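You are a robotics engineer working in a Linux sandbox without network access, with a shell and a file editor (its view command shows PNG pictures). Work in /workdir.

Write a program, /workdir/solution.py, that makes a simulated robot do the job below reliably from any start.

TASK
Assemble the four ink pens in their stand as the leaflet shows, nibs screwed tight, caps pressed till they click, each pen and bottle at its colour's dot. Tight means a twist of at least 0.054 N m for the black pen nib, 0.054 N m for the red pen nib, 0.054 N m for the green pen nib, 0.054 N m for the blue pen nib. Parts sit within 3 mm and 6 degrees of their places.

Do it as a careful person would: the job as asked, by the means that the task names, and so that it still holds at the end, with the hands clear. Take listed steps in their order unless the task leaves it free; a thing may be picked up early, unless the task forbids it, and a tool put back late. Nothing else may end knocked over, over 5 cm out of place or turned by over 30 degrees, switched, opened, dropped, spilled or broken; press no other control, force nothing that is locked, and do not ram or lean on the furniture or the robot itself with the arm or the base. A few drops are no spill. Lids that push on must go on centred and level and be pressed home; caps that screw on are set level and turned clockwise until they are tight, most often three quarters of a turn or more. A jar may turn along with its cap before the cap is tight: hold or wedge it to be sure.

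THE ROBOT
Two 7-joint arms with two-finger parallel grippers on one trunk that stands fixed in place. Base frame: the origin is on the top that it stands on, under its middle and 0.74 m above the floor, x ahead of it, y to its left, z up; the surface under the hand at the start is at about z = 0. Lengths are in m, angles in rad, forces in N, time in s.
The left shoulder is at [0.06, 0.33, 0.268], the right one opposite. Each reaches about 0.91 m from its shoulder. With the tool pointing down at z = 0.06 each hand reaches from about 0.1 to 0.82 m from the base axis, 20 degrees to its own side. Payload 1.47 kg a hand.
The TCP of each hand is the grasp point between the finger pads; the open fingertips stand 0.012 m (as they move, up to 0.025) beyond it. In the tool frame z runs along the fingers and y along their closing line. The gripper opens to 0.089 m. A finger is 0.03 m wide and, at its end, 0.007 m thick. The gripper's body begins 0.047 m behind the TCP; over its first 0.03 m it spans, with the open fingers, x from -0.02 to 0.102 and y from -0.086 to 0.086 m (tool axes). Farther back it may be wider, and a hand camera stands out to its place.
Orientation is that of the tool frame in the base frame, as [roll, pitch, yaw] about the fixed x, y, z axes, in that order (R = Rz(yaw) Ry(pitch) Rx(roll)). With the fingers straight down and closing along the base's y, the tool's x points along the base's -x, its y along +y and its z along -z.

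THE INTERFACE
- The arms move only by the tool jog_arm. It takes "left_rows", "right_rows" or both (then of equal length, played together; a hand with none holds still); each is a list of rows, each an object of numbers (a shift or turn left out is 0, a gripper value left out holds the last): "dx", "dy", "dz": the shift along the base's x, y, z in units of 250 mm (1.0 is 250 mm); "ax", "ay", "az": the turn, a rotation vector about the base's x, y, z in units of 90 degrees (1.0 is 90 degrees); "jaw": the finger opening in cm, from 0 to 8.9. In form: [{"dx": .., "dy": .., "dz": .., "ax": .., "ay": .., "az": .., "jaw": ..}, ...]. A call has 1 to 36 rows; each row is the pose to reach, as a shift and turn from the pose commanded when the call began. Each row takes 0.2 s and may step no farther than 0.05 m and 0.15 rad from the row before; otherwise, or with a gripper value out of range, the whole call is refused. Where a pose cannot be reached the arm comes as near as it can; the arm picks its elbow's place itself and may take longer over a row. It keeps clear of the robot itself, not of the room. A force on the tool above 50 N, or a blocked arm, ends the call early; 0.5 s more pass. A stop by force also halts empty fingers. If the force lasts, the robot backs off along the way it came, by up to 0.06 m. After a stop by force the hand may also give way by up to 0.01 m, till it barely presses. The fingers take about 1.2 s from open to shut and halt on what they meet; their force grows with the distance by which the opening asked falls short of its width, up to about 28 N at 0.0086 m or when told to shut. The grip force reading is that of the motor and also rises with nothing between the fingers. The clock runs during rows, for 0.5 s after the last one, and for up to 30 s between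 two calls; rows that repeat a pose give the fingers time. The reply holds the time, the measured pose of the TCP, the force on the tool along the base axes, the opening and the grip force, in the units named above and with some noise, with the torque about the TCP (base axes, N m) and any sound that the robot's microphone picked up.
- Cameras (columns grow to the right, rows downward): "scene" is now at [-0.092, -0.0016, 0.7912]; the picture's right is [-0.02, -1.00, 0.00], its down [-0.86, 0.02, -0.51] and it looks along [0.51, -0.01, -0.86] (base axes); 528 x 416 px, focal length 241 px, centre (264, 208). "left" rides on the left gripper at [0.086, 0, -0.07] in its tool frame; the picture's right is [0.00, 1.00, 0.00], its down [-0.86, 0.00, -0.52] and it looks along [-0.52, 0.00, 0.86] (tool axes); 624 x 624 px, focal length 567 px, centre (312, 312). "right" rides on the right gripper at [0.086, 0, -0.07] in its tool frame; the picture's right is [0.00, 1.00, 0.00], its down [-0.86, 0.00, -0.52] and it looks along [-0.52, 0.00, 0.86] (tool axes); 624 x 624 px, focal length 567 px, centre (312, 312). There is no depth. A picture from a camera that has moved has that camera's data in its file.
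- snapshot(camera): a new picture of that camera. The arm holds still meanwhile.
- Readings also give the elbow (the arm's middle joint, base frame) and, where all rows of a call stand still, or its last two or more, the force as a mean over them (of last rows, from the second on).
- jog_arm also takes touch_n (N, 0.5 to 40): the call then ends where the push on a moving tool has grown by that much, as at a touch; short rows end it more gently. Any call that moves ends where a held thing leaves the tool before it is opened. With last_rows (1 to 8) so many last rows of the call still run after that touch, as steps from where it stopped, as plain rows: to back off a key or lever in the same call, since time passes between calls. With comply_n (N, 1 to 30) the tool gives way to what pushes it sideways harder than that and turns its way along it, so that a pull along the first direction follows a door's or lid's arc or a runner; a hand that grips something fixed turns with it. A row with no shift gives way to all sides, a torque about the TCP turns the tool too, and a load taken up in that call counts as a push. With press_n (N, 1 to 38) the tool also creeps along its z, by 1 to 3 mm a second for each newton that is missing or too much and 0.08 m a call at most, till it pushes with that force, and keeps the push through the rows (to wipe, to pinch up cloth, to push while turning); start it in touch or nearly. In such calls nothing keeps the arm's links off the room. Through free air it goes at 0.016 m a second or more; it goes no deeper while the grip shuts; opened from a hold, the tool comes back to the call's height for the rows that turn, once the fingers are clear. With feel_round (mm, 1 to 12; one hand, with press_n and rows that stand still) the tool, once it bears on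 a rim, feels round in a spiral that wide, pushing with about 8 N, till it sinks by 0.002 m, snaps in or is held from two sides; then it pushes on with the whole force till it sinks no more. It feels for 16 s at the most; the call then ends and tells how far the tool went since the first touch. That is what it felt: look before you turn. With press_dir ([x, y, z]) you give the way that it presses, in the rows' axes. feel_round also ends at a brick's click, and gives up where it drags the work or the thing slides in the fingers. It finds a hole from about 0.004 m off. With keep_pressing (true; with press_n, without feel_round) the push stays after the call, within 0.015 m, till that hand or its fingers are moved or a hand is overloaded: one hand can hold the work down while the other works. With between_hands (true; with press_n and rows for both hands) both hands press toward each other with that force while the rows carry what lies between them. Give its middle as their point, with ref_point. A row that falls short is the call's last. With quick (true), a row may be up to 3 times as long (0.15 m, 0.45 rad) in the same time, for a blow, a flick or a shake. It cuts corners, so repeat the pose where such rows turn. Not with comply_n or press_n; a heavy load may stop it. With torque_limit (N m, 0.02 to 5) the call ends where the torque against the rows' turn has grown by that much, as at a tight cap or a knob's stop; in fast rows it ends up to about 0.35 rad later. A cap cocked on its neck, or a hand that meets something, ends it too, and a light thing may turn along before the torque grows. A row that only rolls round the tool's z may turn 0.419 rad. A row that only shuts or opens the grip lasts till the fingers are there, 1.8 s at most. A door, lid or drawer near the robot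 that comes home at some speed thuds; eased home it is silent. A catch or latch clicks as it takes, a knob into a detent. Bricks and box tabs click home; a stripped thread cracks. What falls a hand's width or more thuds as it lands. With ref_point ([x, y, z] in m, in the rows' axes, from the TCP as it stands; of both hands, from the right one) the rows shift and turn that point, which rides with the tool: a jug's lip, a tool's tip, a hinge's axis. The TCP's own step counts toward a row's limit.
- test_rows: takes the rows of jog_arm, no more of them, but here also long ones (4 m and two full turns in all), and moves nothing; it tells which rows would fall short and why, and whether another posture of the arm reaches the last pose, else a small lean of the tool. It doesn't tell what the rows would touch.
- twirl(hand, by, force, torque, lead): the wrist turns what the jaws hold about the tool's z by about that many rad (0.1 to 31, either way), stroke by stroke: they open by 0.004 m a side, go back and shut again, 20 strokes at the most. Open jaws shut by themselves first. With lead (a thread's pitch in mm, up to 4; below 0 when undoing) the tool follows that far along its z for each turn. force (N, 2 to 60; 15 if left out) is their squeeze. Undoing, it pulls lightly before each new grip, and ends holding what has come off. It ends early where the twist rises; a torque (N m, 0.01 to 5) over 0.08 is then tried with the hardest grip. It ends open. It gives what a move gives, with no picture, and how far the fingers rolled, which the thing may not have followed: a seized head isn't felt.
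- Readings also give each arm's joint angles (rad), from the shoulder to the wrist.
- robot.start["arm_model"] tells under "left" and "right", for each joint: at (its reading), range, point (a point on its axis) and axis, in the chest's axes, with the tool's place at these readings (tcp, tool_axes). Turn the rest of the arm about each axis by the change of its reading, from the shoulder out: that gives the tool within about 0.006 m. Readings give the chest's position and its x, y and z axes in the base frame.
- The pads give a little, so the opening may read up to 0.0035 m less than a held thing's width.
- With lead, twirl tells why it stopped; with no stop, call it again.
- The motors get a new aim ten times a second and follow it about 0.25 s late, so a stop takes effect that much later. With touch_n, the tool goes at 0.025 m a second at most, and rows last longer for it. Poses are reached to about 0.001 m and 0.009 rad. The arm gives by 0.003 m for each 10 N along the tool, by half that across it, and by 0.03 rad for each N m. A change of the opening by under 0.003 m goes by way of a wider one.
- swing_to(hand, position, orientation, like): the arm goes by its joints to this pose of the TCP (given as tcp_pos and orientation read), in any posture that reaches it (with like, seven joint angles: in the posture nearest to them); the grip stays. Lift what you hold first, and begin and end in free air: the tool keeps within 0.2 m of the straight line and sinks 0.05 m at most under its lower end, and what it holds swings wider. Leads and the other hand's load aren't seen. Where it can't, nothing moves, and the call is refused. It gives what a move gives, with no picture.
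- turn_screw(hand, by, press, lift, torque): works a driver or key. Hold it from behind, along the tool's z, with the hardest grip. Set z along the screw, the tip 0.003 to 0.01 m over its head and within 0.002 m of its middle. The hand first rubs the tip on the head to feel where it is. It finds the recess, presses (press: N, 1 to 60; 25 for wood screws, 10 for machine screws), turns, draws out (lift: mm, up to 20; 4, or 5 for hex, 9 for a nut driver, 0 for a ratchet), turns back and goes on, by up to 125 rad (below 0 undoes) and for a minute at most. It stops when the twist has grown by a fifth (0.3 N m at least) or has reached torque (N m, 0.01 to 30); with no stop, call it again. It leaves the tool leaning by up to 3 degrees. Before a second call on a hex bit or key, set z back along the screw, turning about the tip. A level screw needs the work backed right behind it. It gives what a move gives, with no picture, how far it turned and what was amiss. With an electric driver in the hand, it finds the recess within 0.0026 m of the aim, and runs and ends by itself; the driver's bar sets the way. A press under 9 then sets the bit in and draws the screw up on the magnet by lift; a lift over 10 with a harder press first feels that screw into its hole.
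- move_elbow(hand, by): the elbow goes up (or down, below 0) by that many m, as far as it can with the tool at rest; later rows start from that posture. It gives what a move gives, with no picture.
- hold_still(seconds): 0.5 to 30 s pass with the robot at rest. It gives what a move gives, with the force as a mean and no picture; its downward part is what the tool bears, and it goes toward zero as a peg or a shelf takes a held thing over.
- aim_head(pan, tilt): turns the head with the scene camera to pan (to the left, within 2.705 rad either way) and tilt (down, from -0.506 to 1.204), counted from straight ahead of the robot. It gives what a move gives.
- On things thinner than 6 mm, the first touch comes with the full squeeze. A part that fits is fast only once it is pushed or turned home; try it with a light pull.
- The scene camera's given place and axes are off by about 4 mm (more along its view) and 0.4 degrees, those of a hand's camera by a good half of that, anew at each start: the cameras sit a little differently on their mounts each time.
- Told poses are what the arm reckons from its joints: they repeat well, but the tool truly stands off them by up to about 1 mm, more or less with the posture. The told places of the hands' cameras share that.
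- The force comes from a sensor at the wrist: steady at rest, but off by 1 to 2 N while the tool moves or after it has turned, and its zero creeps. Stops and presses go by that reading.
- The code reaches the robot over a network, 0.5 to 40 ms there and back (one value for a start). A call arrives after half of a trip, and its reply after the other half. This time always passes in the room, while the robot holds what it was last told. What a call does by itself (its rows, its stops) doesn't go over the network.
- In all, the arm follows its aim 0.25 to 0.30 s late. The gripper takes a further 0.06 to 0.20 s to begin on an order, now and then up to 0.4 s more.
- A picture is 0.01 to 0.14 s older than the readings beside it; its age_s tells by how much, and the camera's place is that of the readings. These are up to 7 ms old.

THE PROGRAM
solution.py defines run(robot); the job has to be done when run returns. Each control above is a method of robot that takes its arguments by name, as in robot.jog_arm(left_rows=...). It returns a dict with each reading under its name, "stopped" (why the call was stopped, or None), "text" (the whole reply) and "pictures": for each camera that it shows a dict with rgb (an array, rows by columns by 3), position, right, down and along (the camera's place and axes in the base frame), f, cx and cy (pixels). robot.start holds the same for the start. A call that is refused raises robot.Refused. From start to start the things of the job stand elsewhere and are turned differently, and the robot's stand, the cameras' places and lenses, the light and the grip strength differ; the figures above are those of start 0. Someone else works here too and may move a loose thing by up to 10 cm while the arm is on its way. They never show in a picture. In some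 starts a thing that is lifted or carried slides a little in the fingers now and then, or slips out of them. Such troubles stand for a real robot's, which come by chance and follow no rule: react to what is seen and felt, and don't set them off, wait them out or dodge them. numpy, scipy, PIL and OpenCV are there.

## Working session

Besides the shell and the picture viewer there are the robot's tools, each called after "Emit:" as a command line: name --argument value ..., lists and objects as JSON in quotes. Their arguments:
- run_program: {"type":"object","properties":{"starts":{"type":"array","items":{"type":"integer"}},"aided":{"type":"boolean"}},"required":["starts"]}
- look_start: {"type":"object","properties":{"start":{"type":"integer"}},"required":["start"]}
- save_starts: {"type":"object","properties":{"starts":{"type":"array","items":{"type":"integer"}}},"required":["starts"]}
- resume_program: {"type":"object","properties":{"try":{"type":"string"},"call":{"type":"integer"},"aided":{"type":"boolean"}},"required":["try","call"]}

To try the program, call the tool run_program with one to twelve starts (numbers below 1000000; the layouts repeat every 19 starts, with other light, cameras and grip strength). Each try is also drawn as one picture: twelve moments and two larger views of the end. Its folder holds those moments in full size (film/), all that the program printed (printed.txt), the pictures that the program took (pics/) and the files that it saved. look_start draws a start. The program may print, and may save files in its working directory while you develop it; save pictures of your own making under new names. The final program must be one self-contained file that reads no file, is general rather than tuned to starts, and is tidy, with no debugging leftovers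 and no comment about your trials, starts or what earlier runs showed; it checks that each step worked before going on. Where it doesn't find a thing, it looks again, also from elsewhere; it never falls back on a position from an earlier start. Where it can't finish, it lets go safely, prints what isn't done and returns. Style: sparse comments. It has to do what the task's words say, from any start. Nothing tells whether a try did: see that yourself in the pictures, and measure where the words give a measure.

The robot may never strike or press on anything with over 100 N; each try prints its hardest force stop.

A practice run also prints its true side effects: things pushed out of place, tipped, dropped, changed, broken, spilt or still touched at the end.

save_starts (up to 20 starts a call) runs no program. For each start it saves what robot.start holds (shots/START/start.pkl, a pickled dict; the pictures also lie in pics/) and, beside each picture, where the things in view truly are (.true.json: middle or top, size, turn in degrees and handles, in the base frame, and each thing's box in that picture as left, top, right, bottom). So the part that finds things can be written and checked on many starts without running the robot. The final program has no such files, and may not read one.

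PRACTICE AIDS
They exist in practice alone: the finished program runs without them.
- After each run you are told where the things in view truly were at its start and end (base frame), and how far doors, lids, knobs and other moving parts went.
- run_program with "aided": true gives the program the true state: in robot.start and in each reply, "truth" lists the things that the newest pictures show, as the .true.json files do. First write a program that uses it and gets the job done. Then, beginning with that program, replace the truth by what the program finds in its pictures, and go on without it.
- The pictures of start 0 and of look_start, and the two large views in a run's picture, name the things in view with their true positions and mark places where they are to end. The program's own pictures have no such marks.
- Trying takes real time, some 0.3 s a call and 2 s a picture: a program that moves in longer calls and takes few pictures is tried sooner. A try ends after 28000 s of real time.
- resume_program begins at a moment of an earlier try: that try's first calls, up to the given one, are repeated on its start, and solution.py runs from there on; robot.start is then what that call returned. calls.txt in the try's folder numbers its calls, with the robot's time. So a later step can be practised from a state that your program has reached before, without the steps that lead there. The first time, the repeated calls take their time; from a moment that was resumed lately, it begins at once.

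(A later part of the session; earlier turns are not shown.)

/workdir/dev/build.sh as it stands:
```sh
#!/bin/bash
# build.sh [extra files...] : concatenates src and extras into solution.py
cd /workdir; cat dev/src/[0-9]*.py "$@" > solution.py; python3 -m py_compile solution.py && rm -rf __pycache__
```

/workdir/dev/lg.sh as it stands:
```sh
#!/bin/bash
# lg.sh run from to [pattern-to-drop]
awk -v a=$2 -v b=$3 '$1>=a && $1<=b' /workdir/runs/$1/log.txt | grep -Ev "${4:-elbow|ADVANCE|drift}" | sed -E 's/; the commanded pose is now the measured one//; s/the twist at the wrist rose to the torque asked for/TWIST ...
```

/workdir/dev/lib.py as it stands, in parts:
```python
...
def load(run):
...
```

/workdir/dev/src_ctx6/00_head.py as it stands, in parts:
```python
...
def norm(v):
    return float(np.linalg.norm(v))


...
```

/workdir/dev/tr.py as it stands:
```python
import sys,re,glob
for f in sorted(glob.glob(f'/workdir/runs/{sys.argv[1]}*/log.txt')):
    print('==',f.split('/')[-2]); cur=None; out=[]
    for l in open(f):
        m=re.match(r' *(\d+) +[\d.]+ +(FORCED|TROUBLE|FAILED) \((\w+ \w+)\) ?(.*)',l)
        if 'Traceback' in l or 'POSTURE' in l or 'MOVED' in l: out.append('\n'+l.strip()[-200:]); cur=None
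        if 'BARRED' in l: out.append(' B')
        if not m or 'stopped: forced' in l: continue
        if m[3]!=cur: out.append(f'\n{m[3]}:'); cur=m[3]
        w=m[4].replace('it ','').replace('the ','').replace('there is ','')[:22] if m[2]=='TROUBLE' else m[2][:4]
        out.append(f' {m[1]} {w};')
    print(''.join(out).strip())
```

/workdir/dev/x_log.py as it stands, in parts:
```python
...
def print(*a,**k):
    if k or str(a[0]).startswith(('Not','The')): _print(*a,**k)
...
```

Emit:
run_program --starts '[10,14,16,18,4,0,8,17,11]' --aided true

```text
start 10: the program ran to its end; ended at 1227 s after 786 calls; force stops 0; side effects: ip sepia is still touched; picture: runs/025_start10/film.png
truly, at the start (base frame, m): black pen barrel middle [0.323, 0.275, 0.048], turned -87.0 degrees; red pen barrel middle [0.375, 0.278, 0.048], turned -87.0 degrees; green pen barrel middle [0.219, 0.27, 0.048], turned -87.0 degrees; blue pen barrel middle [0.271, 0.272, 0.048], turned -87.0 degrees; sepia ink bottle middle [0.385, -0.301, 0.032], turned 2.0 degrees; pen cleaner bottle middle [0.403, 0.054, 0.032], turned -119.0 degrees; black pen nib middle [0.349, -0.308, 0.007], turned 150.0 degrees; red pen cap middle [0.288, -0.48, 0.01], turned 3.0 degrees; green pen cap middle [0.326, -0.51, 0.024], turned -32.0 degrees; blue pen cap middle [0.358, -0.438, 0.036], turned 13.0 degrees; leaflet middle [0.605, -0.162, 0.133], turned -85.0 degrees; barrel holder middle [0.299, 0.248, 0.013], turned -87.0 degrees; nib holder middle [0.311, -0.404, 0.011], turned -86.0 degrees
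truly, at the end (base frame, m): black pen barrel middle [0.306, -0.002, 0.048], turned -150.0 degrees; black ink cartridge middle [0.306, -0.003, 0.066], turned -79.0 degrees; red pen barrel middle [0.306, -0.054, 0.048], turned 30.0 degrees; red ink cartridge middle [0.307, -0.054, 0.066], turned -1.0 degrees; green pen barrel middle [0.306, -0.106, 0.048], turned 150.0 degrees; green ink cartridge middle [0.306, -0.106, 0.066], turned -43.0 degrees; blue pen barrel middle [0.099, -0.019, 0.009], turned 161.0 degrees; sepia ink bottle middle [0.519, 0.139, 0.347], turned -165.0 degrees; pen cleaner bottle middle [0.404, 0.055, 0.032], turned -119.0 degrees; black pen cap middle [0.306, -0.002, 0.114], turned 74.0 degrees; red pen cap middle [0.306, -0.054, 0.114], turned 105.0 degrees; green pen cap middle [0.306, -0.106, 0.114], turned 176.0 degrees; blue pen cap middle [0.358, -0.438, 0.036], turned 13.0 degrees; barrel holder middle [0.298, 0.248, 0.013], turned -87.0 degrees; leaflet middle [0.605, -0.162, 0.133], turned -85.0 degrees
Not done: blue barrel, blue cartridge, blue nib, blue cap, sepia bottle, white bottle

start 14: the program ran to its end; ended at 1082 s after 737 calls; force stops 0; side effects: none; picture: runs/025_start14/film.png
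truly, at the start (base frame, m): black pen barrel middle [0.285, 0.209, 0.048], turned -57.0 degrees; black ink cartridge middle [0.269, 0.137, 0.044], turned -57.0 degrees; red pen barrel middle [0.329, 0.237, 0.048], turned -57.0 degrees; green pen barrel middle [0.197, 0.153, 0.048], turned -57.0 degrees; green ink cartridge middle [0.357, 0.193, 0.044], turned -57.0 degrees; blue pen barrel middle [0.241, 0.181, 0.048], turned -57.0 degrees; blue ink cartridge middle [0.313, 0.165, 0.044], turned -57.0 degrees; sepia ink bottle middle [0.375, -0.266, 0.032], turned -172.0 degrees; pen cleaner bottle middle [0.457, -0.124, 0.032], turned 90.0 degrees; black pen nib middle [0.403, -0.369, 0.033], turned -90.0 degrees; red pen nib middle [0.351, -0.369, 0.033], turned -90.0 degrees; green pen nib middle [0.275, -0.314, 0.007], turned -12.0 degrees; green pen cap middle [0.348, -0.443, 0.036], turned 83.0 degrees; blue pen nib middle [0.239, -0.316, 0.021], turned 174.0 degrees; blue pen cap middle [0.45, -0.454, 0.024], turned 61.0 degrees; leaflet middle [0.624, -0.094, 0.133], turned -92.0 degrees
truly, at the end (base frame, m): black pen barrel middle [0.306, -0.002, 0.048], turned -30.0 degrees; red pen barrel middle [0.306, -0.054, 0.048], turned 150.0 degrees; green pen barrel middle [0.306, -0.106, 0.048], turned 150.0 degrees; blue pen barrel middle [0.306, -0.158, 0.048], turned -30.0 degrees; blue ink cartridge middle [0.307, -0.157, 0.066], turned -129.0 degrees; sepia ink bottle middle [0.306, 0.056, 0.038], turned 138.0 degrees; pen cleaner bottle middle [0.306, -0.216, 0.038], turned -74.0 degrees; black pen cap middle [0.306, -0.002, 0.114], turned -45.0 degrees; red pen cap middle [0.306, -0.054, 0.114], turned 151.0 degrees; green pen nib middle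 [0.306, -0.106, 0.11], turned 45.0 degrees; green pen cap middle [0.306, -0.106, 0.114], turned -176.0 degrees; blue pen nib middle [0.306, -0.158, 0.11], turned -176.0 degrees; blue pen cap middle [0.306, -0.158, 0.114], turned -167.0 degrees; nib holder middle [0.325, -0.395, 0.011], turned -90.0 degrees; barrel holder middle [0.277, 0.173, 0.013], turned -57.0 degrees
The pens are assembled and the bottles are in place.

start 16: the program ran to its end; ended at 1189 s after 813 calls; force stops 0; side effects: ip red cap on the floor; picture: runs/025_start16/film.png
truly, at the start (base frame, m): black pen barrel middle [0.285, 0.405, 0.048], turned -78.0 degrees; red pen barrel middle [0.336, 0.415, 0.048], turned -78.0 degrees; green pen barrel middle [0.183, 0.383, 0.048], turned -78.0 degrees; blue pen barrel middle [0.234, 0.394, 0.048], turned -78.0 degrees; sepia ink bottle middle [0.35, -0.097, 0.032], turned -144.0 degrees; pen cleaner bottle middle [0.333, 0.152, 0.032], turned -96.0 degrees; black pen cap middle [0.157, -0.321, 0.024], turned -97.0 degrees; red pen cap middle [0.282, -0.358, 0.024], turned 166.0 degrees; green pen cap middle [0.301, -0.321, 0.036], turned -90.0 degrees; blue pen nib middle [0.195, -0.299, 0.033], turned -93.0 degrees; blue pen cap middle [0.391, -0.397, 0.024], turned -71.0 degrees; leaflet middle [0.557, 0.079, 0.133], turned -102.0 degrees; barrel holder middle [0.265, 0.374, 0.013], turned -78.0 degrees; nib holder middle [0.275, -0.295, 0.011], turned -90.0 degrees
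truly, at the end (base frame, m): black pen barrel middle [0.256, 0.098, 0.048], turned 30.0 degrees; red pen barrel middle [0.256, 0.046, 0.048], turned 150.0 degrees; green pen barrel middle [0.256, -0.006, 0.048], turned 150.0 degrees; blue pen barrel middle [0.256, -0.058, 0.048], turned -30.0 degrees; sepia ink bottle middle [0.255, 0.156, 0.038], turned 26.0 degrees; pen cleaner bottle middle [0.256, -0.116, 0.038], turned 51.0 degrees; black pen cap middle [0.256, 0.098, 0.114], turned 35.0 degrees; red pen nib middle [0.256, 0.046, 0.11], turned 24.0 degrees; green pen cap middle [0.256, -0.006, 0.114], turned -135.0 degrees; blue pen cap middle [0.257, -0.058, 0.114], turned -74.0 degrees; barrel holder middle [0.264, 0.374, 0.013], turned -78.0 degrees; nib holder middle [0.275, -0.295, 0.011], turned -90.0 degrees
Not done: red cap

start 18: the program ran to its end; ended at 1112 s after 737 calls; force stops 0; side effects: none; picture: runs/025_start18/film.png
truly, at the start (base frame, m): black pen barrel middle [0.236, 0.093, 0.048], turned -59.0 degrees; red pen barrel middle [0.28, 0.12, 0.048], turned -59.0 degrees; green pen barrel middle [0.147, 0.039, 0.048], turned -59.0 degrees; blue pen barrel middle [0.191, 0.066, 0.048], turned -59.0 degrees; sepia ink bottle middle [0.417, -0.467, 0.032], turned -19.0 degrees; pen cleaner bottle middle [0.388, -0.152, 0.032], turned 41.0 degrees; black pen nib middle [0.383, -0.601, 0.033], turned 100.0 degrees; black pen cap middle [0.23, -0.682, 0.024], turned 53.0 degrees; red pen nib middle [0.35, -0.585, 0.033], turned -130.0 degrees; red pen cap middle [0.282, -0.674, 0.024], turned -41.0 degrees; green pen nib middle [0.276, -0.527, 0.021], turned 159.0 degrees; green pen cap middle [0.315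, -0.715, 0.024], turned -71.0 degrees; blue pen nib middle [0.165, -0.558, 0.021], turned -62.0 degrees; blue pen cap middle [0.415, -0.681, 0.024], turned -62.0 degrees; leaflet middle [0.584, -0.168, 0.133], turned -85.0 degrees; barrel holder middle [0.227, 0.057, 0.013], turned -59.0 degrees
truly, at the end (base frame, m): black pen barrel middle [0.306, -0.202, 0.048], turned -30.0 degrees; red pen barrel middle [0.306, -0.254, 0.048], turned 30.0 degrees; green pen barrel middle [0.306, -0.306, 0.048], turned -90.0 degrees; blue pen barrel middle [0.306, -0.358, 0.048], turned -30.0 degrees; blue ink cartridge middle [0.305, -0.358, 0.066], turned 1.0 degrees; sepia ink bottle middle [0.306, -0.144, 0.038], turned -113.0 degrees; black pen cap middle [0.306, -0.202, 0.114], turned -125.0 degrees; red pen cap middle [0.306, -0.254, 0.114], turned 137.0 degrees; green pen cap middle [0.306, -0.306, 0.114], turned 102.0 degrees; blue pen cap middle [0.306, -0.358, 0.114], turned 121.0 degrees; nib holder middle [0.325, -0.595, 0.011], turned -90.0 degrees
The pens are assembled and the bottles are in place.

start 4: the program ran to its end; ended at 1067 s after 755 calls; force stops 0; side effects: none; picture: runs/025_start4/film.png
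truly, at the start (base frame, m): black pen barrel middle [0.265, 0.253, 0.048], turned -119.0 degrees; red pen barrel middle [0.311, 0.228, 0.048], turned -119.0 degrees; green pen barrel middle [0.174, 0.303, 0.048], turned -119.0 degrees; blue pen barrel middle [0.22, 0.278, 0.048], turned -119.0 degrees; sepia ink bottle middle [0.294, -0.193, 0.032], turned -46.0 degrees; pen cleaner bottle middle [0.299, -0.031, 0.032], turned -94.0 degrees; black pen nib middle [0.37, -0.358, 0.021], turned -11.0 degrees; black pen cap middle [0.123, -0.483, 0.024], turned -179.0 degrees; red pen cap middle [0.199, -0.421, 0.036], turned -90.0 degrees; green pen cap middle [0.251, -0.467, 0.024], turned -74.0 degrees; blue pen cap middle [0.37, -0.452, 0.024], turned 63.0 degrees; leaflet middle [0.506, -0.109, 0.133], turned -97.0 degrees; nib holder middle [0.225, -0.395, 0.011], turned -90.0 degrees; barrel holder middle [0.23, 0.242, 0.013], turned -119.0 degrees
truly, at the end (base frame, m): black pen barrel middle [0.206, -0.002, 0.048], turned -90.0 degrees; red pen barrel middle [0.206, -0.054, 0.048], turned 150.0 degrees; red ink cartridge middle [0.171, -0.121, 0.032], turned -109.0 degrees; green pen barrel middle [0.206, -0.106, 0.048], turned -150.0 degrees; green ink cartridge middle [0.206, -0.106, 0.066], turned -136.0 degrees; blue pen barrel middle [0.206, -0.158, 0.048], turned 151.0 degrees; blue ink cartridge middle [0.206, -0.158, 0.066], turned -179.0 degrees; sepia ink bottle middle [0.206, 0.057, 0.038], turned 164.0 degrees; pen cleaner bottle middle [0.206, -0.216, 0.038], turned -156.0 degrees; black pen nib middle [0.206, -0.002, 0.11], turned 57.0 degrees; black pen cap middle [0.206, -0.001, 0.114], turned 9.0 degrees; red pen cap middle [0.206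, -0.054, 0.114], turned 30.0 degrees; green pen nib middle [0.206, -0.106, 0.11], turned -151.0 degrees; green pen cap middle [0.206, -0.106, 0.114], turned -31.0 degrees; blue pen nib middle [0.206, -0.158, 0.11], turned -88.0 degrees; blue pen cap middle [0.206, -0.158, 0.114], turned -74.0 degrees
The pens are assembled and the bottles are in place.

start 0: the program ran to its end; ended at 1383 s after 939 calls; force stops 0; side effects: none; picture: runs/025_start0/film.png
truly, at the start (base frame, m): black pen barrel middle [0.33, 0.325, 0.048], turned -106.0 degrees; black ink cartridge middle [0.266, 0.29, 0.044], turned -106.0 degrees; red pen barrel middle [0.38, 0.31, 0.048], turned -106.0 degrees; red ink cartridge middle [0.216, 0.305, 0.044], turned -106.0 degrees; green pen barrel middle [0.231, 0.354, 0.048], turned -106.0 degrees; green ink cartridge middle [0.366, 0.26, 0.044], turned -106.0 degrees; blue pen barrel middle [0.281, 0.34, 0.048], turned -106.0 degrees; blue ink cartridge middle [0.316, 0.275, 0.044], turned -106.0 degrees; sepia ink bottle middle [0.355, -0.149, 0.032], turned 148.0 degrees; pen cleaner bottle middle [0.398, 0.048, 0.032], turned 14.0 degrees; black pen nib middle [0.505, -0.3, 0.033], turned -33.0 degrees; black pen cap middle [0.291, -0.314, 0.01], turned 82.0 degrees; red pen nib middle [0.449, -0.266, 0.033], turned -98.0 degrees; red pen cap middle [0.414, -0.35, 0.024], turned 29.0 degrees; green pen nib middle [0.364, -0.288, 0.033], turned -177.0 degrees; green pen cap middle [0.344, -0.398, 0.024], turned -158.0 degrees
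truly, at the end (base frame, m): black pen barrel middle [0.306, 0.098, 0.048], turned -90.0 degrees; black ink cartridge middle [0.174, 0.2, 0.004], turned 164.0 degrees; red pen barrel middle [0.306, 0.046, 0.048], turned 30.0 degrees; green pen barrel middle [0.306, -0.006, 0.048], turned -150.0 degrees; blue pen barrel middle [0.306, -0.058, 0.048], turned -30.0 degrees; sepia ink bottle middle [0.294, 0.126, 0.045], turned -62.0 degrees; pen cleaner bottle middle [0.306, -0.116, 0.038], turned 138.0 degrees; black pen cap middle [0.291, -0.314, 0.01], turned 82.0 degrees; red pen cap middle [0.306, 0.046, 0.114], turned 94.0 degrees; green pen cap middle [0.306, -0.006, 0.114], turned -159.0 degrees; blue pen cap middle [0.306, -0.058, 0.114], turned -2.0 degrees; barrel holder middle [0.298, 0.307, 0.013], turned -106.0 degrees; nib holder middle [0.42, -0.288, 0.011], turned -98.0 degrees
Not done: black cartridge, black nib, black cap, sepia bottle

start 8: the program ran to its end; ended at 1337 s after 897 calls; force stops 0; side effects: none; picture: runs/025_start8/film.png
truly, at the start (base frame, m): black pen barrel middle [0.325, 0.405, 0.048], turned -100.0 degrees; red pen barrel middle [0.376, 0.395, 0.048], turned -100.0 degrees; green pen barrel middle [0.222, 0.423, 0.048], turned -100.0 degrees; blue pen barrel middle [0.273, 0.414, 0.048], turned -100.0 degrees; sepia ink bottle middle [0.398, -0.137, 0.032], turned 31.0 degrees; pen cleaner bottle middle [0.407, 0.048, 0.032], turned -59.0 degrees; black pen nib middle [0.367, -0.277, 0.008], turned -68.0 degrees; black pen cap middle [0.267, -0.376, 0.024], turned -108.0 degrees; red pen cap middle [0.311, -0.409, 0.024], turned -173.0 degrees; green pen cap middle [0.352, -0.39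, 0.024], turned 140.0 degrees; blue pen nib middle [0.168, -0.286, 0.033], turned 90.0 degrees; blue pen cap middle [0.498, -0.344, 0.024], turned 148.0 degrees; barrel holder middle [0.294, 0.384, 0.013], turned -100.0 degrees; leaflet middle [0.616, -0.011, 0.133], turned -100.0 degrees; nib holder middle [0.239, -0.272, 0.011], turned -84.0 degrees
truly, at the end (base frame, m): black pen barrel middle [0.306, 0.098, 0.048], turned -150.0 degrees; red pen barrel middle [0.306, 0.046, 0.048], turned 90.0 degrees; green pen barrel middle [0.306, -0.006, 0.048], turned -149.0 degrees; blue pen barrel middle [0.306, -0.058, 0.048], turned -89.0 degrees; sepia ink bottle middle [0.306, 0.156, 0.038], turned 9.0 degrees; pen cleaner bottle middle [0.306, -0.116, 0.038], turned -45.0 degrees; black pen cap middle [0.307, 0.098, 0.114], turned -67.0 degrees; red pen cap middle [0.306, 0.046, 0.114], turned 0.0 degrees; green pen cap middle [0.307, -0.006, 0.114], turned -158.0 degrees; blue pen cap middle [0.306, -0.058, 0.114], turned -107.0 degrees; barrel holder middle [0.294, 0.384, 0.013], turned -100.0 degrees; nib holder middle [0.239, -0.272, 0.011], turned -84.0 degrees
The pens are assembled and the bottles are in place.

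start 17: the program ran to its end; ended at 1223 s after 832 calls; force stops 0; side effects: none; picture: runs/025_start17/film.png
truly, at the start (base frame, m): black pen barrel middle [0.371, 0.473, 0.048], turned -115.0 degrees; black ink cartridge middle [0.302, 0.447, 0.044], turned -115.0 degrees; red pen barrel middle [0.418, 0.451, 0.048], turned -115.0 degrees; green pen barrel middle [0.276, 0.516, 0.048], turned -115.0 degrees; green ink cartridge middle [0.396, 0.404, 0.044], turned -115.0 degrees; blue pen barrel middle [0.323, 0.495, 0.048], turned -115.0 degrees; blue ink cartridge middle [0.349, 0.426, 0.044], turned -115.0 degrees; sepia ink bottle middle [0.462, -0.056, 0.032], turned -81.0 degrees; pen cleaner bottle middle [0.403, 0.221, 0.032], turned 76.0 degrees; black pen nib middle [0.425, -0.111, 0.008], turned 158.0 degrees; black pen cap middle [0.244, -0.276, 0.024], turned 29.0 degrees; red pen nib middle [0.368, -0.127, 0.021], turned -20.0 degrees; red pen cap middle [0.327, -0.224, 0.036], turned 175.0 degrees; green pen nib middle [0.317, -0.154, 0.033], turned -124.0 degrees; green pen cap middle [0.351, -0.269, 0.024], turned 176.0 degrees; blue pen nib middle [0.164, -0.195, 0.021], turned 153.0 degrees
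truly, at the end (base frame, m): black pen barrel middle [0.306, 0.198, 0.048], turned 150.0 degrees; black ink cartridge middle [0.306, 0.199, 0.066], turned 28.0 degrees; red pen barrel middle [0.316, 0.159, 0.07], turned 165.0 degrees; red ink cartridge middle [0.305, 0.144, 0.044], turned 70.0 degrees; green pen barrel middle [0.306, 0.094, 0.048], turned 150.0 degrees; blue pen barrel middle [0.306, 0.042, 0.048], turned 150.0 degrees; blue ink cartridge middle [0.306, 0.042, 0.066], turned -114.0 degrees; sepia ink bottle middle [0.306, 0.256, 0.038], turned 90.0 degrees; pen cleaner bottle middle [0.306, -0.016, 0.038], turned -2.0 degrees; black pen nib middle [0.425, -0.111, 0.008], turned 158.0 degrees; black pen cap middle [0.244, -0.276, 0.024], turned 29.0 degrees; red pen nib middle [0.368, -0.127, 0.021], turned -20.0 degrees; red pen cap middle [0.327, -0.224, 0.036], turned 175.0 degrees; green pen cap middle [0.306, 0.094, 0.114], turned 16.0 degrees; blue pen nib middle [0.184, -0.18, 0.021], turned 155.0 degrees; blue pen cap middle [0.44, -0.257, 0.024], turned -137.0 degrees
Not done: red cartridge, black nib, red nib, blue nib, black cap, red cap, blue cap

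start 11: the program ran to its end; ended at 978 s after 672 calls; force stops 0; side effects: none; picture: runs/025_start11/film.png
truly, at the start (base frame, m): black pen barrel middle [0.242, 0.195, 0.048], turned -78.0 degrees; red pen barrel middle [0.293, 0.205, 0.048], turned -78.0 degrees; green pen barrel middle [0.14, 0.173, 0.048], turned -78.0 degrees; blue pen barrel middle [0.191, 0.184, 0.048], turned -78.0 degrees; sepia ink bottle middle [0.406, -0.298, 0.032], turned 118.0 degrees; pen cleaner bottle middle [0.394, -0.153, 0.032], turned 84.0 degrees; black pen nib middle [0.458, -0.475, 0.021], turned 26.0 degrees; black pen cap middle [0.306, -0.587, 0.024], turned 128.0 degrees; red pen nib middle [0.368, -0.385, 0.021], turned -88.0 degrees; red pen cap middle [0.322, -0.54, 0.036], turned 162.0 degrees; green pen nib middle [0.331, -0.42, 0.021], turned 76.0 degrees; green pen cap middle [0.349, -0.494, 0.036], turned -90.0 degrees; blue pen cap middle [0.387, -0.515, 0.036], turned -44.0 degrees; nib holder middle [0.325, -0.495, 0.011], turned -90.0 degrees; leaflet middle [0.57, -0.225, 0.133], turned -92.0 degrees; barrel holder middle [0.222, 0.164, 0.013], turned -78.0 degrees
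truly, at the end (base frame, m): black pen barrel middle [0.306, -0.102, 0.048], turned -150.0 degrees; red pen barrel middle [0.306, -0.154, 0.048], turned -150.0 degrees; green pen barrel middle [0.306, -0.206, 0.048], turned -150.0 degrees; blue pen barrel middle [0.306, -0.258, 0.048], turned -150.0 degrees; blue ink cartridge middle [0.305, -0.258, 0.066], turned -168.0 degrees; sepia ink bottle middle [0.305, -0.044, 0.038], turned 23.0 degrees; pen cleaner bottle middle [0.306, -0.316, 0.038], turned -150.0 degrees; black pen cap middle [0.306, -0.102, 0.114], turned 180.0 degrees; red pen cap middle [0.306, -0.154, 0.114], turned 154.0 degrees; green pen cap middle [0.306, -0.206, 0.114], turned 52.0 degrees; blue pen cap middle [0.306, -0.258, 0.114], turned 63.0 degrees; nib holder middle [0.325, -0.495, 0.011], turned -90.0 degrees; barrel holder middle [0.222, 0.164, 0.013], turned -78.0 degrees
The pens are assembled and the bottles are in place.
```

```bash
cd /workdir/dev; python3 tr.py 025 | grep -vE '^[a-z]+ [a-z]+: [0-9]+ FORC;( [0-9]+ slipped out of fingers;)? *$' | cut -c1-330
```

```text
== 025_start0
barrel red: 76 FORC; 110 does not go in as was ; B B B
barrel blue: 198 FORC; 228 does not go in as was ;
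cartridge black: 299 FORC; 373 is no longer where was; 472 is nowhere in sight; 472 FAIL;
cap blue: 723 FORC; 749 right arm was stopped:; 777 right arm was stopped:;
bottle sepia: 830 FORC; B 914 is nowhere in sight; 914 FAIL;
== 025_start10
barrel red: 78 FORC; 116 does not go in as was ; B
145  218.6   POSTURE [ 1.35  1.1  -0.46  0.47 -0.24  2.52  2.37] [ 1.28  1.08 -0.18  0.45 -0.43  2.55  2.45]
barrel blue: 199 FORC; 232 does not go in as was ; B 269 does not go in as was ; B B 295 slipped out of fingers; B B B B B B B B B 323 left arm cannot get do; B B B B 353 does not go in as was ; 354 FAIL;
nib black: 454 does not go in as was ;
cap black: 545 FORC; 575 does not go in as was ;
cap red: 640 does not go in as was ;
bottle sepia: 703 FORC; 733 does not go in as was ; B B B B B B B B B B B B B B B B B B B B B B B B B B B B 779 no free spot to set do; 781 no free spot to set do; 782 no free spot to set do; 783 no free spot to set do; 784 no free spot to set do; 785 no free spot to set do;
== 025_start11
barrel green: 98 FORC; B
cartridge green: 203 FORC; 234 does not go in as was ;
nib green: 329 is no longer where was;
nib blue: 375 fingers did not close ; 400 FORC; 431 does not go in as was ;
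cap red: 501 FORC; 532 does not go in as was ;
== 025_start14
barrel green: 132 FORC; 167 does not go in as was ;
cap red: 550 FORC; 594 sits too high or askew;
== 025_start16
barrel blue: 140 FORC; 170 does not go in as was ; B
cap red: 535 FORC; B B B B B 618 is nowhere in sight; 618 FAIL;
bottle white: 740 FORC; 773 does not go in as was ;
== 025_start17
cartridge red: 201 FORC; 237 does not go in as was ; 258 fingers did not close ; B 334 is not in its seat; 373 is not in its seat; 417 is not in its seat; 417 FAIL;
cartridge blue: 453 FORC; 537 does not go in as was ; B B B B B B B B B B B B B B B B B B B B B B B B B B B B B B B B B B B B B B B B B B B B B B B B B B B B B B B B B B B B B B B B B B B B B B B B B B B B B B B B B B B B B B B B B B B B B B B B B B B B B B B B B B B B B B B B B B B B B B B B B B B B B B B B B B B B B B B B B B 
nib black: 575 is nowhere in sight; 575 FAIL; B B B B B B B B B
nib green: 575 right arm has no clear; 600 FORC;
nib blue: 648 FORC; 660 right arm was stopped:; 669 right arm was stopped:; 679 right arm was stopped:; 689 right arm was stopped:; 699 right arm was stopped:; 700 FAIL;
cap green: 701 right arm was stopped:; 724 FORC;
bottle white: 790 FORC; B
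== 025_start18
B B B
barrel green: 128 FORC; 157 does not go in as was ;
cartridge red: 253 FORC; 286 does not go in as was ;
nib blue: 473 FORC; 503 does not go in as was ;
cap green: 583 FORC; 612 does not go in as was ;
== 025_start4
cartridge red: 262 FORC; B
cartridge green: 319 FORC; 391 is not in its seat;
nib black: 466 FORC; B
bottle white: 682 FORC; 719 does not go in as was ;
== 025_start8
barrel red: 77 left arm was stopped: ;
cartridge green: 305 FORC; 334 does not go in as was ; B
cartridge blue: 419 FORC; 448 does not go in as was ;
nib red: 551 FORC; 582 does not go in as was ;
```

```bash
cd /workdir/dev && W=190 ./lg.sh 025_start4 258 322 'drift|no view' | head -50
```

```text
 258 349.9 shut 8.40 [-41.8 -0.76 53.8 ] [ 0. 0.2 -0.1]
 259 351.2 ADVANCE (cartridge red) None 1
 262 358.5 FORCED (cartridge red) [179.34 -55.35 148.9 ]
 262 358.5 TROUBLE (cartridge red) the right arm was stopped: forced
 264 360.7 ADVANCE (cartridge red) None 0
 264 360.7 seated? red-cartridge@[205.4 -53.9 66. ] t0 [0. 0. 0.] [ 0. 0. 1000.] 0.00 0.00 0
 269 366.4 seated? red-cartridge@[205.4 -53.9 66. ] t0 [ 0.27 0.3 -1.8 ] [ 5.83 7.05 999.96] 0.11 0.47 2
 275 372.9 spotted green-nib@[ 188.5 -325.2 20.7] t0 (0.65 0.69) 0.76
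 275 372.9 spotted red-cap@[ 198.4 -421.2 35.9] t0 (0.87 1.00) 1.00
 275 372.9 spotted red-nib@[ 262.9 -385.7 19.4] t108 (0.83 1.00) 0.76
 275 372.9 spotted white-bottle@[299.2 -31. 31.9] t0 (0.77 2.66) 0.95
 275 372.9 spotted sepia-bottle@[ 293.6 -193.9 31.9] t0 (0.78 1.98) 0.82
 275 372.9 spotted black-nib@[ 368.2 -355.9 20.9] t0 (0.71 1.00) 0.83
 281 383.0 spotted green-cartridge@[285.5 182.9 44.3] t0 (0.77 2.00) 0.99
 281 383.0 spotted blue-cartridge@[239.9 208.4 44.3] t0 (0.46 2.00) 0.96
 281 383.0 spotted red-cartridge@[ 22. -70.2 4.3] t90 (0.78 2.45) 0.88
 281 383.0 spotted white-bottle@[298.9 -30.6 32. ] t0 (0.74 2.42) 0.85
 281 383.0 spotted sepia-bottle@[ 293.3 -193.3 31.8] t0 (0.74 1.61) 0.92
 281 383.0 BARRED swing_to was refused: it found no way there; nothing moved [ 60.36 -17.12 139.39] [-0.09 -0.13 -0.99]
 287 390.9 spotted red-cartridge@[ 22.6 -70.6 4.5] t90 (0.79 3.00) 0.85
 287 390.9 ADVANCE (cartridge red) red-cartridge@[ 22.6 -70.6 4.5] t90 0
 287 390.9 FETCH red-cartridge@[ 22.6 -70.6 4.5] t90 true [ 0.38 -0.37 -0.46] 90 -82.00 7.82
 287 390.9 plans seating_grasps (0.31 right 0.13 0.52) 0.01
 291 397.9 confirm red-cartridge@[ 22.6 -70.6 4.5] t90 [ 0. -0.19 -0.07] 0.79 1.00 1.00
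 294 404.5 shut 8.40 [41.45 0.46 53.38] [-0.2 -0.2 -0.1]
 295 405.9 ADVANCE (cartridge red) None 1
 301 414.8 true in hand [ 0.34 -0.12 -0.16] tilt 0
 301 414.8 in hand [0.23 0.32 0.29] 0.00 0.87 0.63 6
 303 419.8 lowered 54.37 54.38 [ 0. 0. -0.1]
 306 422.7 seated? red-cartridge@[205.4 -53.9 66. ] t0 [-0.22 0.22 0.25] [ -0.87 1.01 1000. ] 0.00 0.82 1
 306 422.7 ADVANCE (cartridge red) red-cartridge@[205.2 -53.7 66.3] t0 0
 306 422.7 ADVANCE (cartridge green) green-cartridge@[285.5 182.9 44.3] t0 0
 306 422.7 plans seating_grasps (0.49 left -1.81 0.00) 0.01
 313 434.9 confirm green-cartridge@[285.5 182.9 44.3] t0 [ 0.05 -0.89 -0.01] 0.76 0.94 0.85
 316 439.2 shut 8.40 [-0.1 0.63 83.05] [-0.1 0. 0. ]
 317 440.5 ADVANCE (cartridge green) None 1
 319 446.6 ! jog_arm ['heard: thud'] None
 319 446.6 FORCED (cartridge green) [250.72 -36.01 156.46]
 319 446.6 TROUBLE (cartridge green) the left arm was stopped: forced
 321 448.9 ADVANCE (cartridge green) None 0
```

```bash
cd /workdir/dev && cat > tt.py <<'E'
# truth trace: tt.py RUN 'name' ...
import pickle,sys,numpy as np
D=pickle.load(open('/workdir/runs/%s/data.pkl'%sys.argv[1].replace('_','_start'),'rb'))
for name in sys.argv[2:]:
    last=None;o=[];ln=0
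    for p in D['pics']:
        for t in p['truth'] or []:
            if all(w in t['name'] for w in name.split()):
                c=np.array(t['centre'])
                if last is None or np.linalg.norm(c-last)>0.003: o.append('(..%d) %d:%s t%s'%(ln,p['n'],(c*1000).round().astype(int).tolist(),t['tilt'])); last=c
                ln=p['n']
    print(name,' '.join(o),'..',ln)
E
python3 tt.py 025_4 'red cartridge' 'green cartridge';  W=190 ./lg.sh 025_start4 322 440 'drift|no view|spotted' | head -50
```

```text
red cartridge (..0) 20:[149, 257, 44] t0 (..203) 214:[188, -19, 159] t40 (..214) 224:[185, 14, 32] t90 (..255) 267:[23, -71, 4] t90 (..291) 301:[205, -54, 143] t0 (..301) 306:[205, -54, 66] t0 (..411) 421:[205, -125, 147] t15 (..421) 426:[210, -125, 150] t15 (..426) 431:[171, -121, 32] t90 .. 752
green cartridge (..0) 3:[286, 182, 44] t0 (..313) 326:[305, -63, 4] t90 (..340) 349:[206, -106, 144] t0 (..349) 355:[206, -101, 145] t0 (..380) 386:[205, -73, 65] t16 (..411) 421:[206, -106, 141] t0 (..421) 426:[205, -107, 144] t0 (..426) 431:[206, -106, 66] t0 .. 752
 336 472.4 ADVANCE (cartridge green) green-cartridge@[304.6 -62.7 4.3] t90 0
 336 472.4 FETCH green-cartridge@[304.6 -62.7 4.3] t90 true [ 0.42 -0.27 -0.3 ] 90 51.00 -39.23
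 336 472.4 plans seating_grasps (0.97 right -0.68 0.52) 0.01
 340 479.4 confirm green-cartridge@[304.6 -62.7 4.3] t90 [-0.12 0.25 -0.06] 0.84 1.00 0.94
 343 486.1 shut 8.40 [41.33 0.27 53.25] [0. 0.2 0.3]
 344 487.5 ADVANCE (cartridge green) None 1
 349 496.2 true in hand [-0.1 0.71 -0.55] tilt 0
 349 496.2 in hand [-2. 0.34 4.27] -0.00 0.75 0.62 78
 355 501.7 true in hand [ 1.3 0.21 -4.39] tilt 0
 355 501.7 in hand [0.06 0.14 0.33] -0.00 0.82 0.82 30
 357 505.1 lowered 89.02 54.17 [0. 0.1 0.9]
 363 509.1 true in hand [ 1.29 -0.42 -4.81] tilt 0
 363 509.1 in hand [-0.07 0.02 0.36] -0.00 0.86 0.86 10
 365 512.4 lowered 85.39 54.01 [0. 0.5 1.5]
 366 513.6 lowered 84.99 54.01 [-0.3 -0.1 0.9]
 372 517.6 true in hand [ 2.15 -0.73 -5.39] tilt 2
 372 517.6 in hand [-0.22 -0.54 -0.05] -0.00 0.88 0.88 6
 374 520.6 lowered 89.01 54.22 [0. 0.1 0.9]
 380 524.5 true in hand [ 2.3 0.29 -6.19] tilt 2
 380 524.5 in hand [0.1 0.36 0.02] -0.00 0.91 0.91 6
 382 528.0 lowered 84.47 54.11 [ 0. 0.3 -0.1]
 383 530.7 lowered 54.67 54.11 [-0.1 0. 0. ]
 386 533.3 seated? green-cartridge@[ 205.4 -105.9 66. ] t0 [ 0.54 -0.06 0.25] [ 2.08 -0.47 1000. ] 0.00 0.52 1
 391 539.4 seated? green-cartridge@[ 205.4 -105.9 66. ] t0 [ 0.17 0.24 -1.87] [ 4.76 6.07 999.97] 0.17 0.46 2
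 391 539.4 TROUBLE (cartridge green) it is not in its seat
 391 539.4 ADVANCE (cartridge green) None 0
 391 539.4 seated? green-cartridge@[ 205.4 -105.9 66. ] t0 [0. 0. 0.] [ 0. 0. 1000.] 0.00 0.00 0
 395 543.6 seated? green-cartridge@[ 205.4 -105.9 66. ] t0 [ 0.31 0.29 -1.91] [ 7.56 6.48 999.95] 0.18 0.44 2
 407 557.8 ADVANCE (cartridge green) green-cartridge@[205.3 -72.5 65.1] t15 0
 407 557.8 FETCH green-cartridge@[205.3 -72.5 65.1] t15 true [-0.31 -0.53 -0.12] 16 35.00 93.12
 407 557.8 plans seating_grasps (3.25 right 1.73 0.25) 0.01
 411 563.1 confirm green-cartridge@[205.3 -72.5 65.1] t15 [-0.41 0.03 0.04] 0.16 1.00 0.68
 414 567.0 shut 10.80 [30.32 2.3 75.37] [0.2 0.1 0.3]
 415 568.3 ADVANCE (cartridge green) None 1
 421 578.0 true in hand [1.43 0.59 2.49] tilt 0
 421 578.0 in hand [1.82 0.29 2.38] 0.00 0.88 0.88 6
 426 581.1 true in hand [-0.57 -0.63 0.11] tilt 0
 426 581.1 in hand [ 0.1 -0.42 -0.06] 0.00 0.89 0.89 6
 428 587.4 lowered 36.20 36.87 [ 0. 0.1 -0.1]
 431 589.8 seated? green-cartridge@[ 205.4 -105.9 66. ] t0 [ 0.5 0.35 -0.11] [ 2.19 1.2 1000. ] 0.20 0.86 1
 431 589.8 ADVANCE (cartridge green) green-cartridge@[ 205.9 -105.6 65.9] t0 0
 431 589.8 ADVANCE (cartridge blue) blue-cartridge@[239.9 208.4 44.3] t0 0
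 431 589.8 plans seating_grasps (1.91 left 2.63 0.25) (1.98 left -1.55 0.25) 0.01
 438 599.8 confirm blue-cartridge@[239.9 208.4 44.3] t0 [-0.83 -0.97 -0.02] 0.42 1.00 0.86
```

```bash
cd /workdir/dev && cat t37.py; sed -n 1,200p lib.py | head -70; sed -n 85,112p src/20_picture.py; sed -n 150,166p src/20_picture.py
```

```text
from lib import *
ims=[]
for a in sys.argv[1:]:
    r,n=a.split(':'); D,E,get=load2(r.replace('_','_start')); p=get(int(n)); q=p.held
    ims.append(label(overlay(p,[(q.shape,p.T@q.pose)],400,40),a))
mosaic('a',ims,3)
import glob,pickle,json,types,sys,time
def note(*a): pass
for _f in sorted(glob.glob('/workdir/dev/src/[0-9]*.py')): exec(compile(open(_f).read(),_f,'exec'))
np.set_printoptions(precision=2,suppress=True,linewidth=200)
def save(n,im): cv2.imwrite(f'/workdir/pics/{n}.png',np.ascontiguousarray(np.clip(im,0,255).astype(np.uint8)[:,:,::-1]))
def overlay(pic,items,size=400,pad=20,gamma=0.7,centre=None):
    px=[pic.project(p(s.edges(pic,p)[0])) for s,p in items]
    a=np.vstack(px if centre is None else px[:centre]);c=(a.min(0)+a.max(0))/2;h=min(np.ptp(a,axis=0).max()/2+pad,330);k=size/2/h
    M=np.array([[-k,0,size/2+k*c[0]],[0,-k,size/2+k*c[1]]])
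    im=cv2.warpAffine((255*(pic.image/255)**gamma*(0.75+0.25*pic.clear[...,None])).astype(np.uint8),M,(size,size),flags=cv2.INTER_CUBIC)
    for q in np.vstack(px):
        u=M@[*q,1]
        if abs(u).max()<5000: cv2.circle(im,tuple(np.round(u*16).astype(int)),10,(255,255,0),-1,cv2.LINE_AA,4)
    return im
def label(im,t):
    im=np.ascontiguousarray(np.clip(im,0,255).astype(np.uint8))
    for i,l in enumerate(t.split('\n')): cv2.putText(im,l,(2,12+13*i),0,0.42,(0,255,255),1)
    return im
def mosaic(n,ims,cols):
    H=max(i.shape[0] for i in ims);W=max(i.shape[1] for i in ims)
    ims=[np.pad(i,((0,H-i.shape[0]),(0,W-i.shape[1]),(0,0))) for i in ims]
    while len(ims)%cols: ims.append(ims[0]*0)
    save(n,np.vstack([np.hstack(ims[i:i+cols]) for i in range(0,len(ims),cols)]))
def load(run):
    D=pickle.load(open(run+'/data.pkl','rb'));P=[]
    for e in D['pics']:
        if e['side']=='scene': p=Picture(e['data'])
        else:
            c=D[e['side']]
            p=Picture(e['data'],types.SimpleNamespace(side=e['side'],mount=Pose(c['mp'],c['mR']),offset=c['offset'],white=c['white'],calibrated=True,opening=e['opening'],told=Pose(e['p'],e['R']),held=None))
        p.tag,p.side,p.truth=e['tag'],e['side'],e.get('truth');P.append(p)
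    return P,D['truth'],Pose(*D['stand'])
RUNS=sorted(glob.glob('/workdir/runs/00[78]_*'),key=lambda r:int(r.split('start')[1]))
def keyof(name):
    w=name.split()
    if w[-1]=='bottle': return ('bottle','sepia' if w[0]=='sepia' else 'white')
    return (w[-1],w[0]) if w[-1] in SHAPES else None
def true_parts(T):
    out={}
    for n,t in (T.items() if isinstance(T,dict) else [(t['name'],t) for t in T]):
        k=keyof(n)
        if k and t['tilt']<5: out[k]=Part(*k,level(*t['centre'][:2],t['foot_top_z'][0],np.radians(t['yaw']+90)))
    return out
PAL={'red':(255,0,0),'green':(0,220,0),'blue':(0,0,255),'black':(0,0,0),'wood':(230,190,60),'sepia':(200,0,200),'white':(255,255,255)}
def paints(p):
    o=np.full(p.image.shape,128.,np.float32)
    for k,c in PAL.items(): m=p.paint(k)[...,None]; o=o*(1-m)+m*np.array(c,np.float32)
    return o*p.clear[...,None]+(1-p.clear[...,None])*np.array([60,90,90],np.float32)
def small(im,n=330): return cv2.resize(np.ascontiguousarray(im[::-1,::-1]),(n,n),interpolation=cv2.INTER_AREA)
def full_truth(r,T):
    for f in glob.glob('/workdir/shots/%d/pics/*.true.json'%(int(r.split('start')[1])%19)):
        j=json.load(open(f))
        for t in (j if isinstance(j,list) else j['things']): T.setdefault(t['name'],t)
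    return T
def compare(found,T,quiet=False):
    TK={keyof(n):t for n,t in T.items() if keyof(n)};o=[]
    for k,(sc,su,p) in found.items():
        t=TK.get(k);e=norm(p.middle-t['centre'])*1000 if t else -1
        tl=np.degrees(np.arccos(np.clip(p.pose.axis[2],-1,1)))
        bad=t is None or e>4 or abs(tl-t['tilt'])>8
        if bad or not quiet: o.append(f"{'**' if bad else ''}{k[1][:3]}-{k[0][:3]} {sc:.2f}/{su:.2f} e{e:.0f}"+(f" t{tl:.0f}/{t and t['tilt']}" if tl>5 or (t and t['tilt']>5) else ''))
    return '; '.join(o)
def load2(run):
    run=glob.glob(f'/workdir/runs/{run}')[0] if not run.startswith('/') else run
    D=pickle.load(open(run+'/data.pkl','rb'));E={e['n']:e for e in D['pics']}
    D['b']={}
    for side in ('left','right'):
        es=[e for e in E.values() if e['side']==side]
        b=D['b'][side]=np.mean([e['data']['position']-e['p']-e['R']@CAMERA_AT for e in es],0)*(int(run.split('/')[-1][:3])<=16) if es else 0
        for e in es: e['p']=e['p']+b
    def tint(self, name, pixels):
        """How much these pixels look like the paint, from 0 to 1."""
        return sample(self.paint(name), pixels) / np.float32(255)


def edge_profiles(picture, pixels, normals, reach):
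    """The edge strength along each normal, in half pixels from -reach to reach."""
    steps = np.arange(-reach - 1, reach + 1.01, 0.5)
    across = pixels[:, None] + steps[:, None] * normals[:, None]
    sideways = normals[:, None, ::-1] * [1, -1]
    colours = sum(sample(picture.image, across + k * sideways) for k in (-1.2, 0, 1.2)) / 3
    slope = np.linalg.norm(colours[:, 4:] - colours[:, :-4], axis=-1)
    brightness = gaussian_filter1d(colours.mean(-1), 24, axis=1)[:, 2:-2]
    clear = sample(picture.clear, across) > 0.99
    return slope / (brightness + 30) * (clear[:, 4:] & clear[:, :-4])


def nearest_peaks(profiles, reach, expected, spread):
    """For each profile the place (pixels) and the weight of the likeliest edge near the expected one."""
    a, b, c = profiles[:, :-2], profiles[:, 1:-1], profiles[:, 2:]
    places = np.arange(1, profiles.shape[1] - 1) / 2 - reach + 0.25 * (a - c) / np.minimum(a - 2 * b + c, -1e-6)
    weights = ramp(b, 0.03, 0.16) * ((b >= a) & (b > c) & (a > 0) & (c > 0))
    weights *= b / np.maximum(maximum_filter1d(b, 13, axis=1), 1e-6)
    best = (weights * np.exp(-0.5 * np.minimum(((places - expected[:, None]) / spread) ** 2, 50))).argmax(1)
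    rows = np.arange(len(best))
    return np.where(weights[rows, best] > 0, places[rows, best], expected), weights[rows, best]


def coarse_step(slopes, profiles, reach, x, random):
    """A random search, narrowing by rounds, for the step that puts most edge points on edges."""
    strength = ramp(profiles, 0.03, 0.25) * profiles / np.maximum(maximum_filter1d(profiles, 13, axis=1), 1e-6)
    rows = np.arange(len(slopes))
    sizes, ways = np.linalg.eigh(slopes.T @ slopes / len(slopes))
    steps = np.zeros((1, len(x)))
    for scatter, blur in ((reach / 2, reach / 3), (reach / 4, reach / 5), (reach / 8, 2.0), (0.7, 1.2)):
        smooth = np.pad(gaussian_filter1d(strength, blur, axis=1), ((0, 0), (1, 1)))
        widths = np.minimum(scatter / np.sqrt(len(x) * np.maximum(sizes, 1e-9)), 2.4 * scatter / reach)
        tries = steps[random.integers(len(steps), size=150 * len(x))]
        steps = np.vstack([steps, tries + random.normal(size=tries.shape) * widths @ ways.T])
        columns = np.clip(np.round(2 * (steps @ slopes.T + reach)) + 1, 0, smooth.shape[1] - 1).astype(int)
        merit = smooth[rows, columns].mean(1) - 0.003 * ((steps + x) ** 2).sum(1)
        steps = steps[np.argsort(-merit)[:12]]
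    return steps[0]
```

```bash
cd /workdir/dev && ./build.sh && python3 t37.py 025_4:301 025_4:349 025_4:380 023_9:307
```

```text
(no output)
```

View /workdir/pics/a.png

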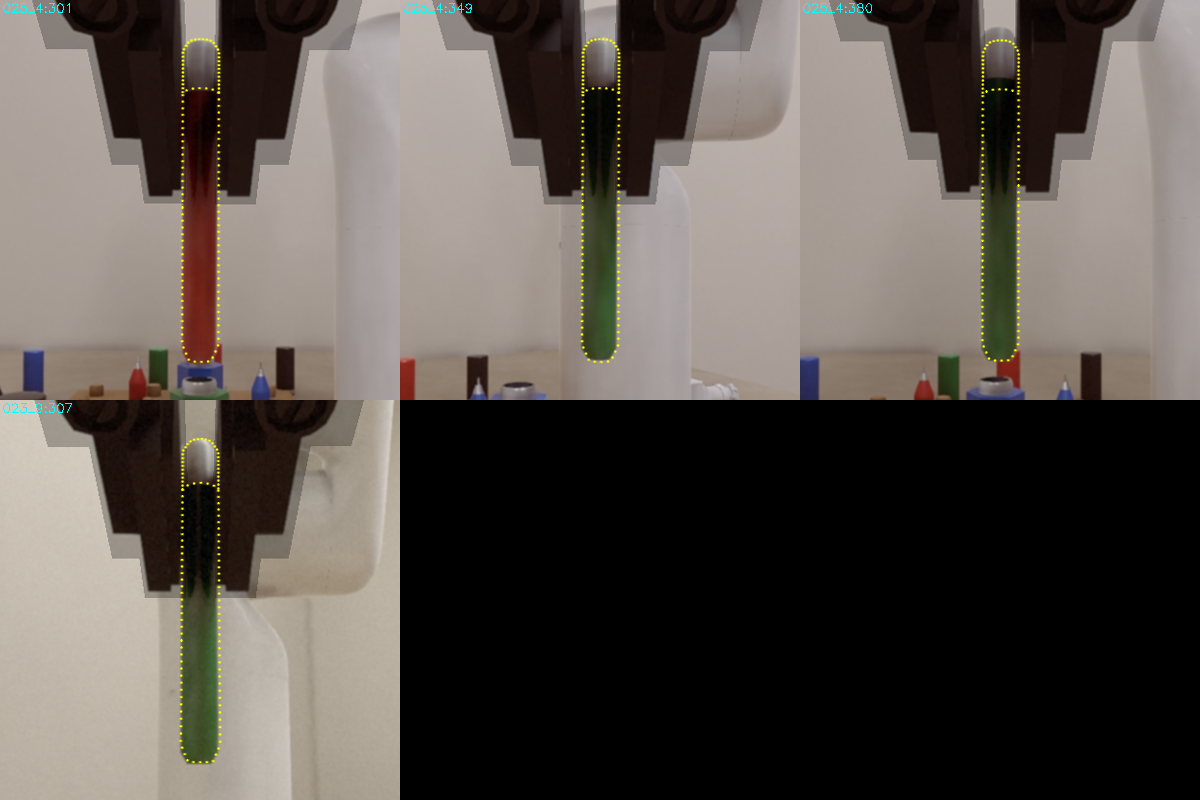

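```bash
cd /workdir/dev && sed -n 71,100p lib.py
```

```text
    def get(n):
        e=E[n];c=D[e['side']];d=dict(e['data']);d['rgb']=cv2.imdecode(d['rgb'],1)
        p=Picture(d,types.SimpleNamespace(side=e['side'],mount=Pose(c['mp'],c['mR']),offset=c['offset'],white=c['white'],calibrated=True,opening=e['opening'],told=Pose(e['p'],e['R']),held=None))
        p.n=n;p.truth=e['truth'];p.T=p.tool.shifted(c['offset']);p.held=e['held'] and Part(*e['held'][0],Pose(*e['held'][1]))
        if e['scene']:
            s=e['scene'];S=p.scene=Scene(None);S.fixtures={k:Pose(*v) for k,v in s['fix'].items()};S.parts={k:Part(*k,Pose(*v)) for k,v in s['parts'].items()};S.seated=s['seated'];S.places=s['places']
        return p
    return D,E,get
```

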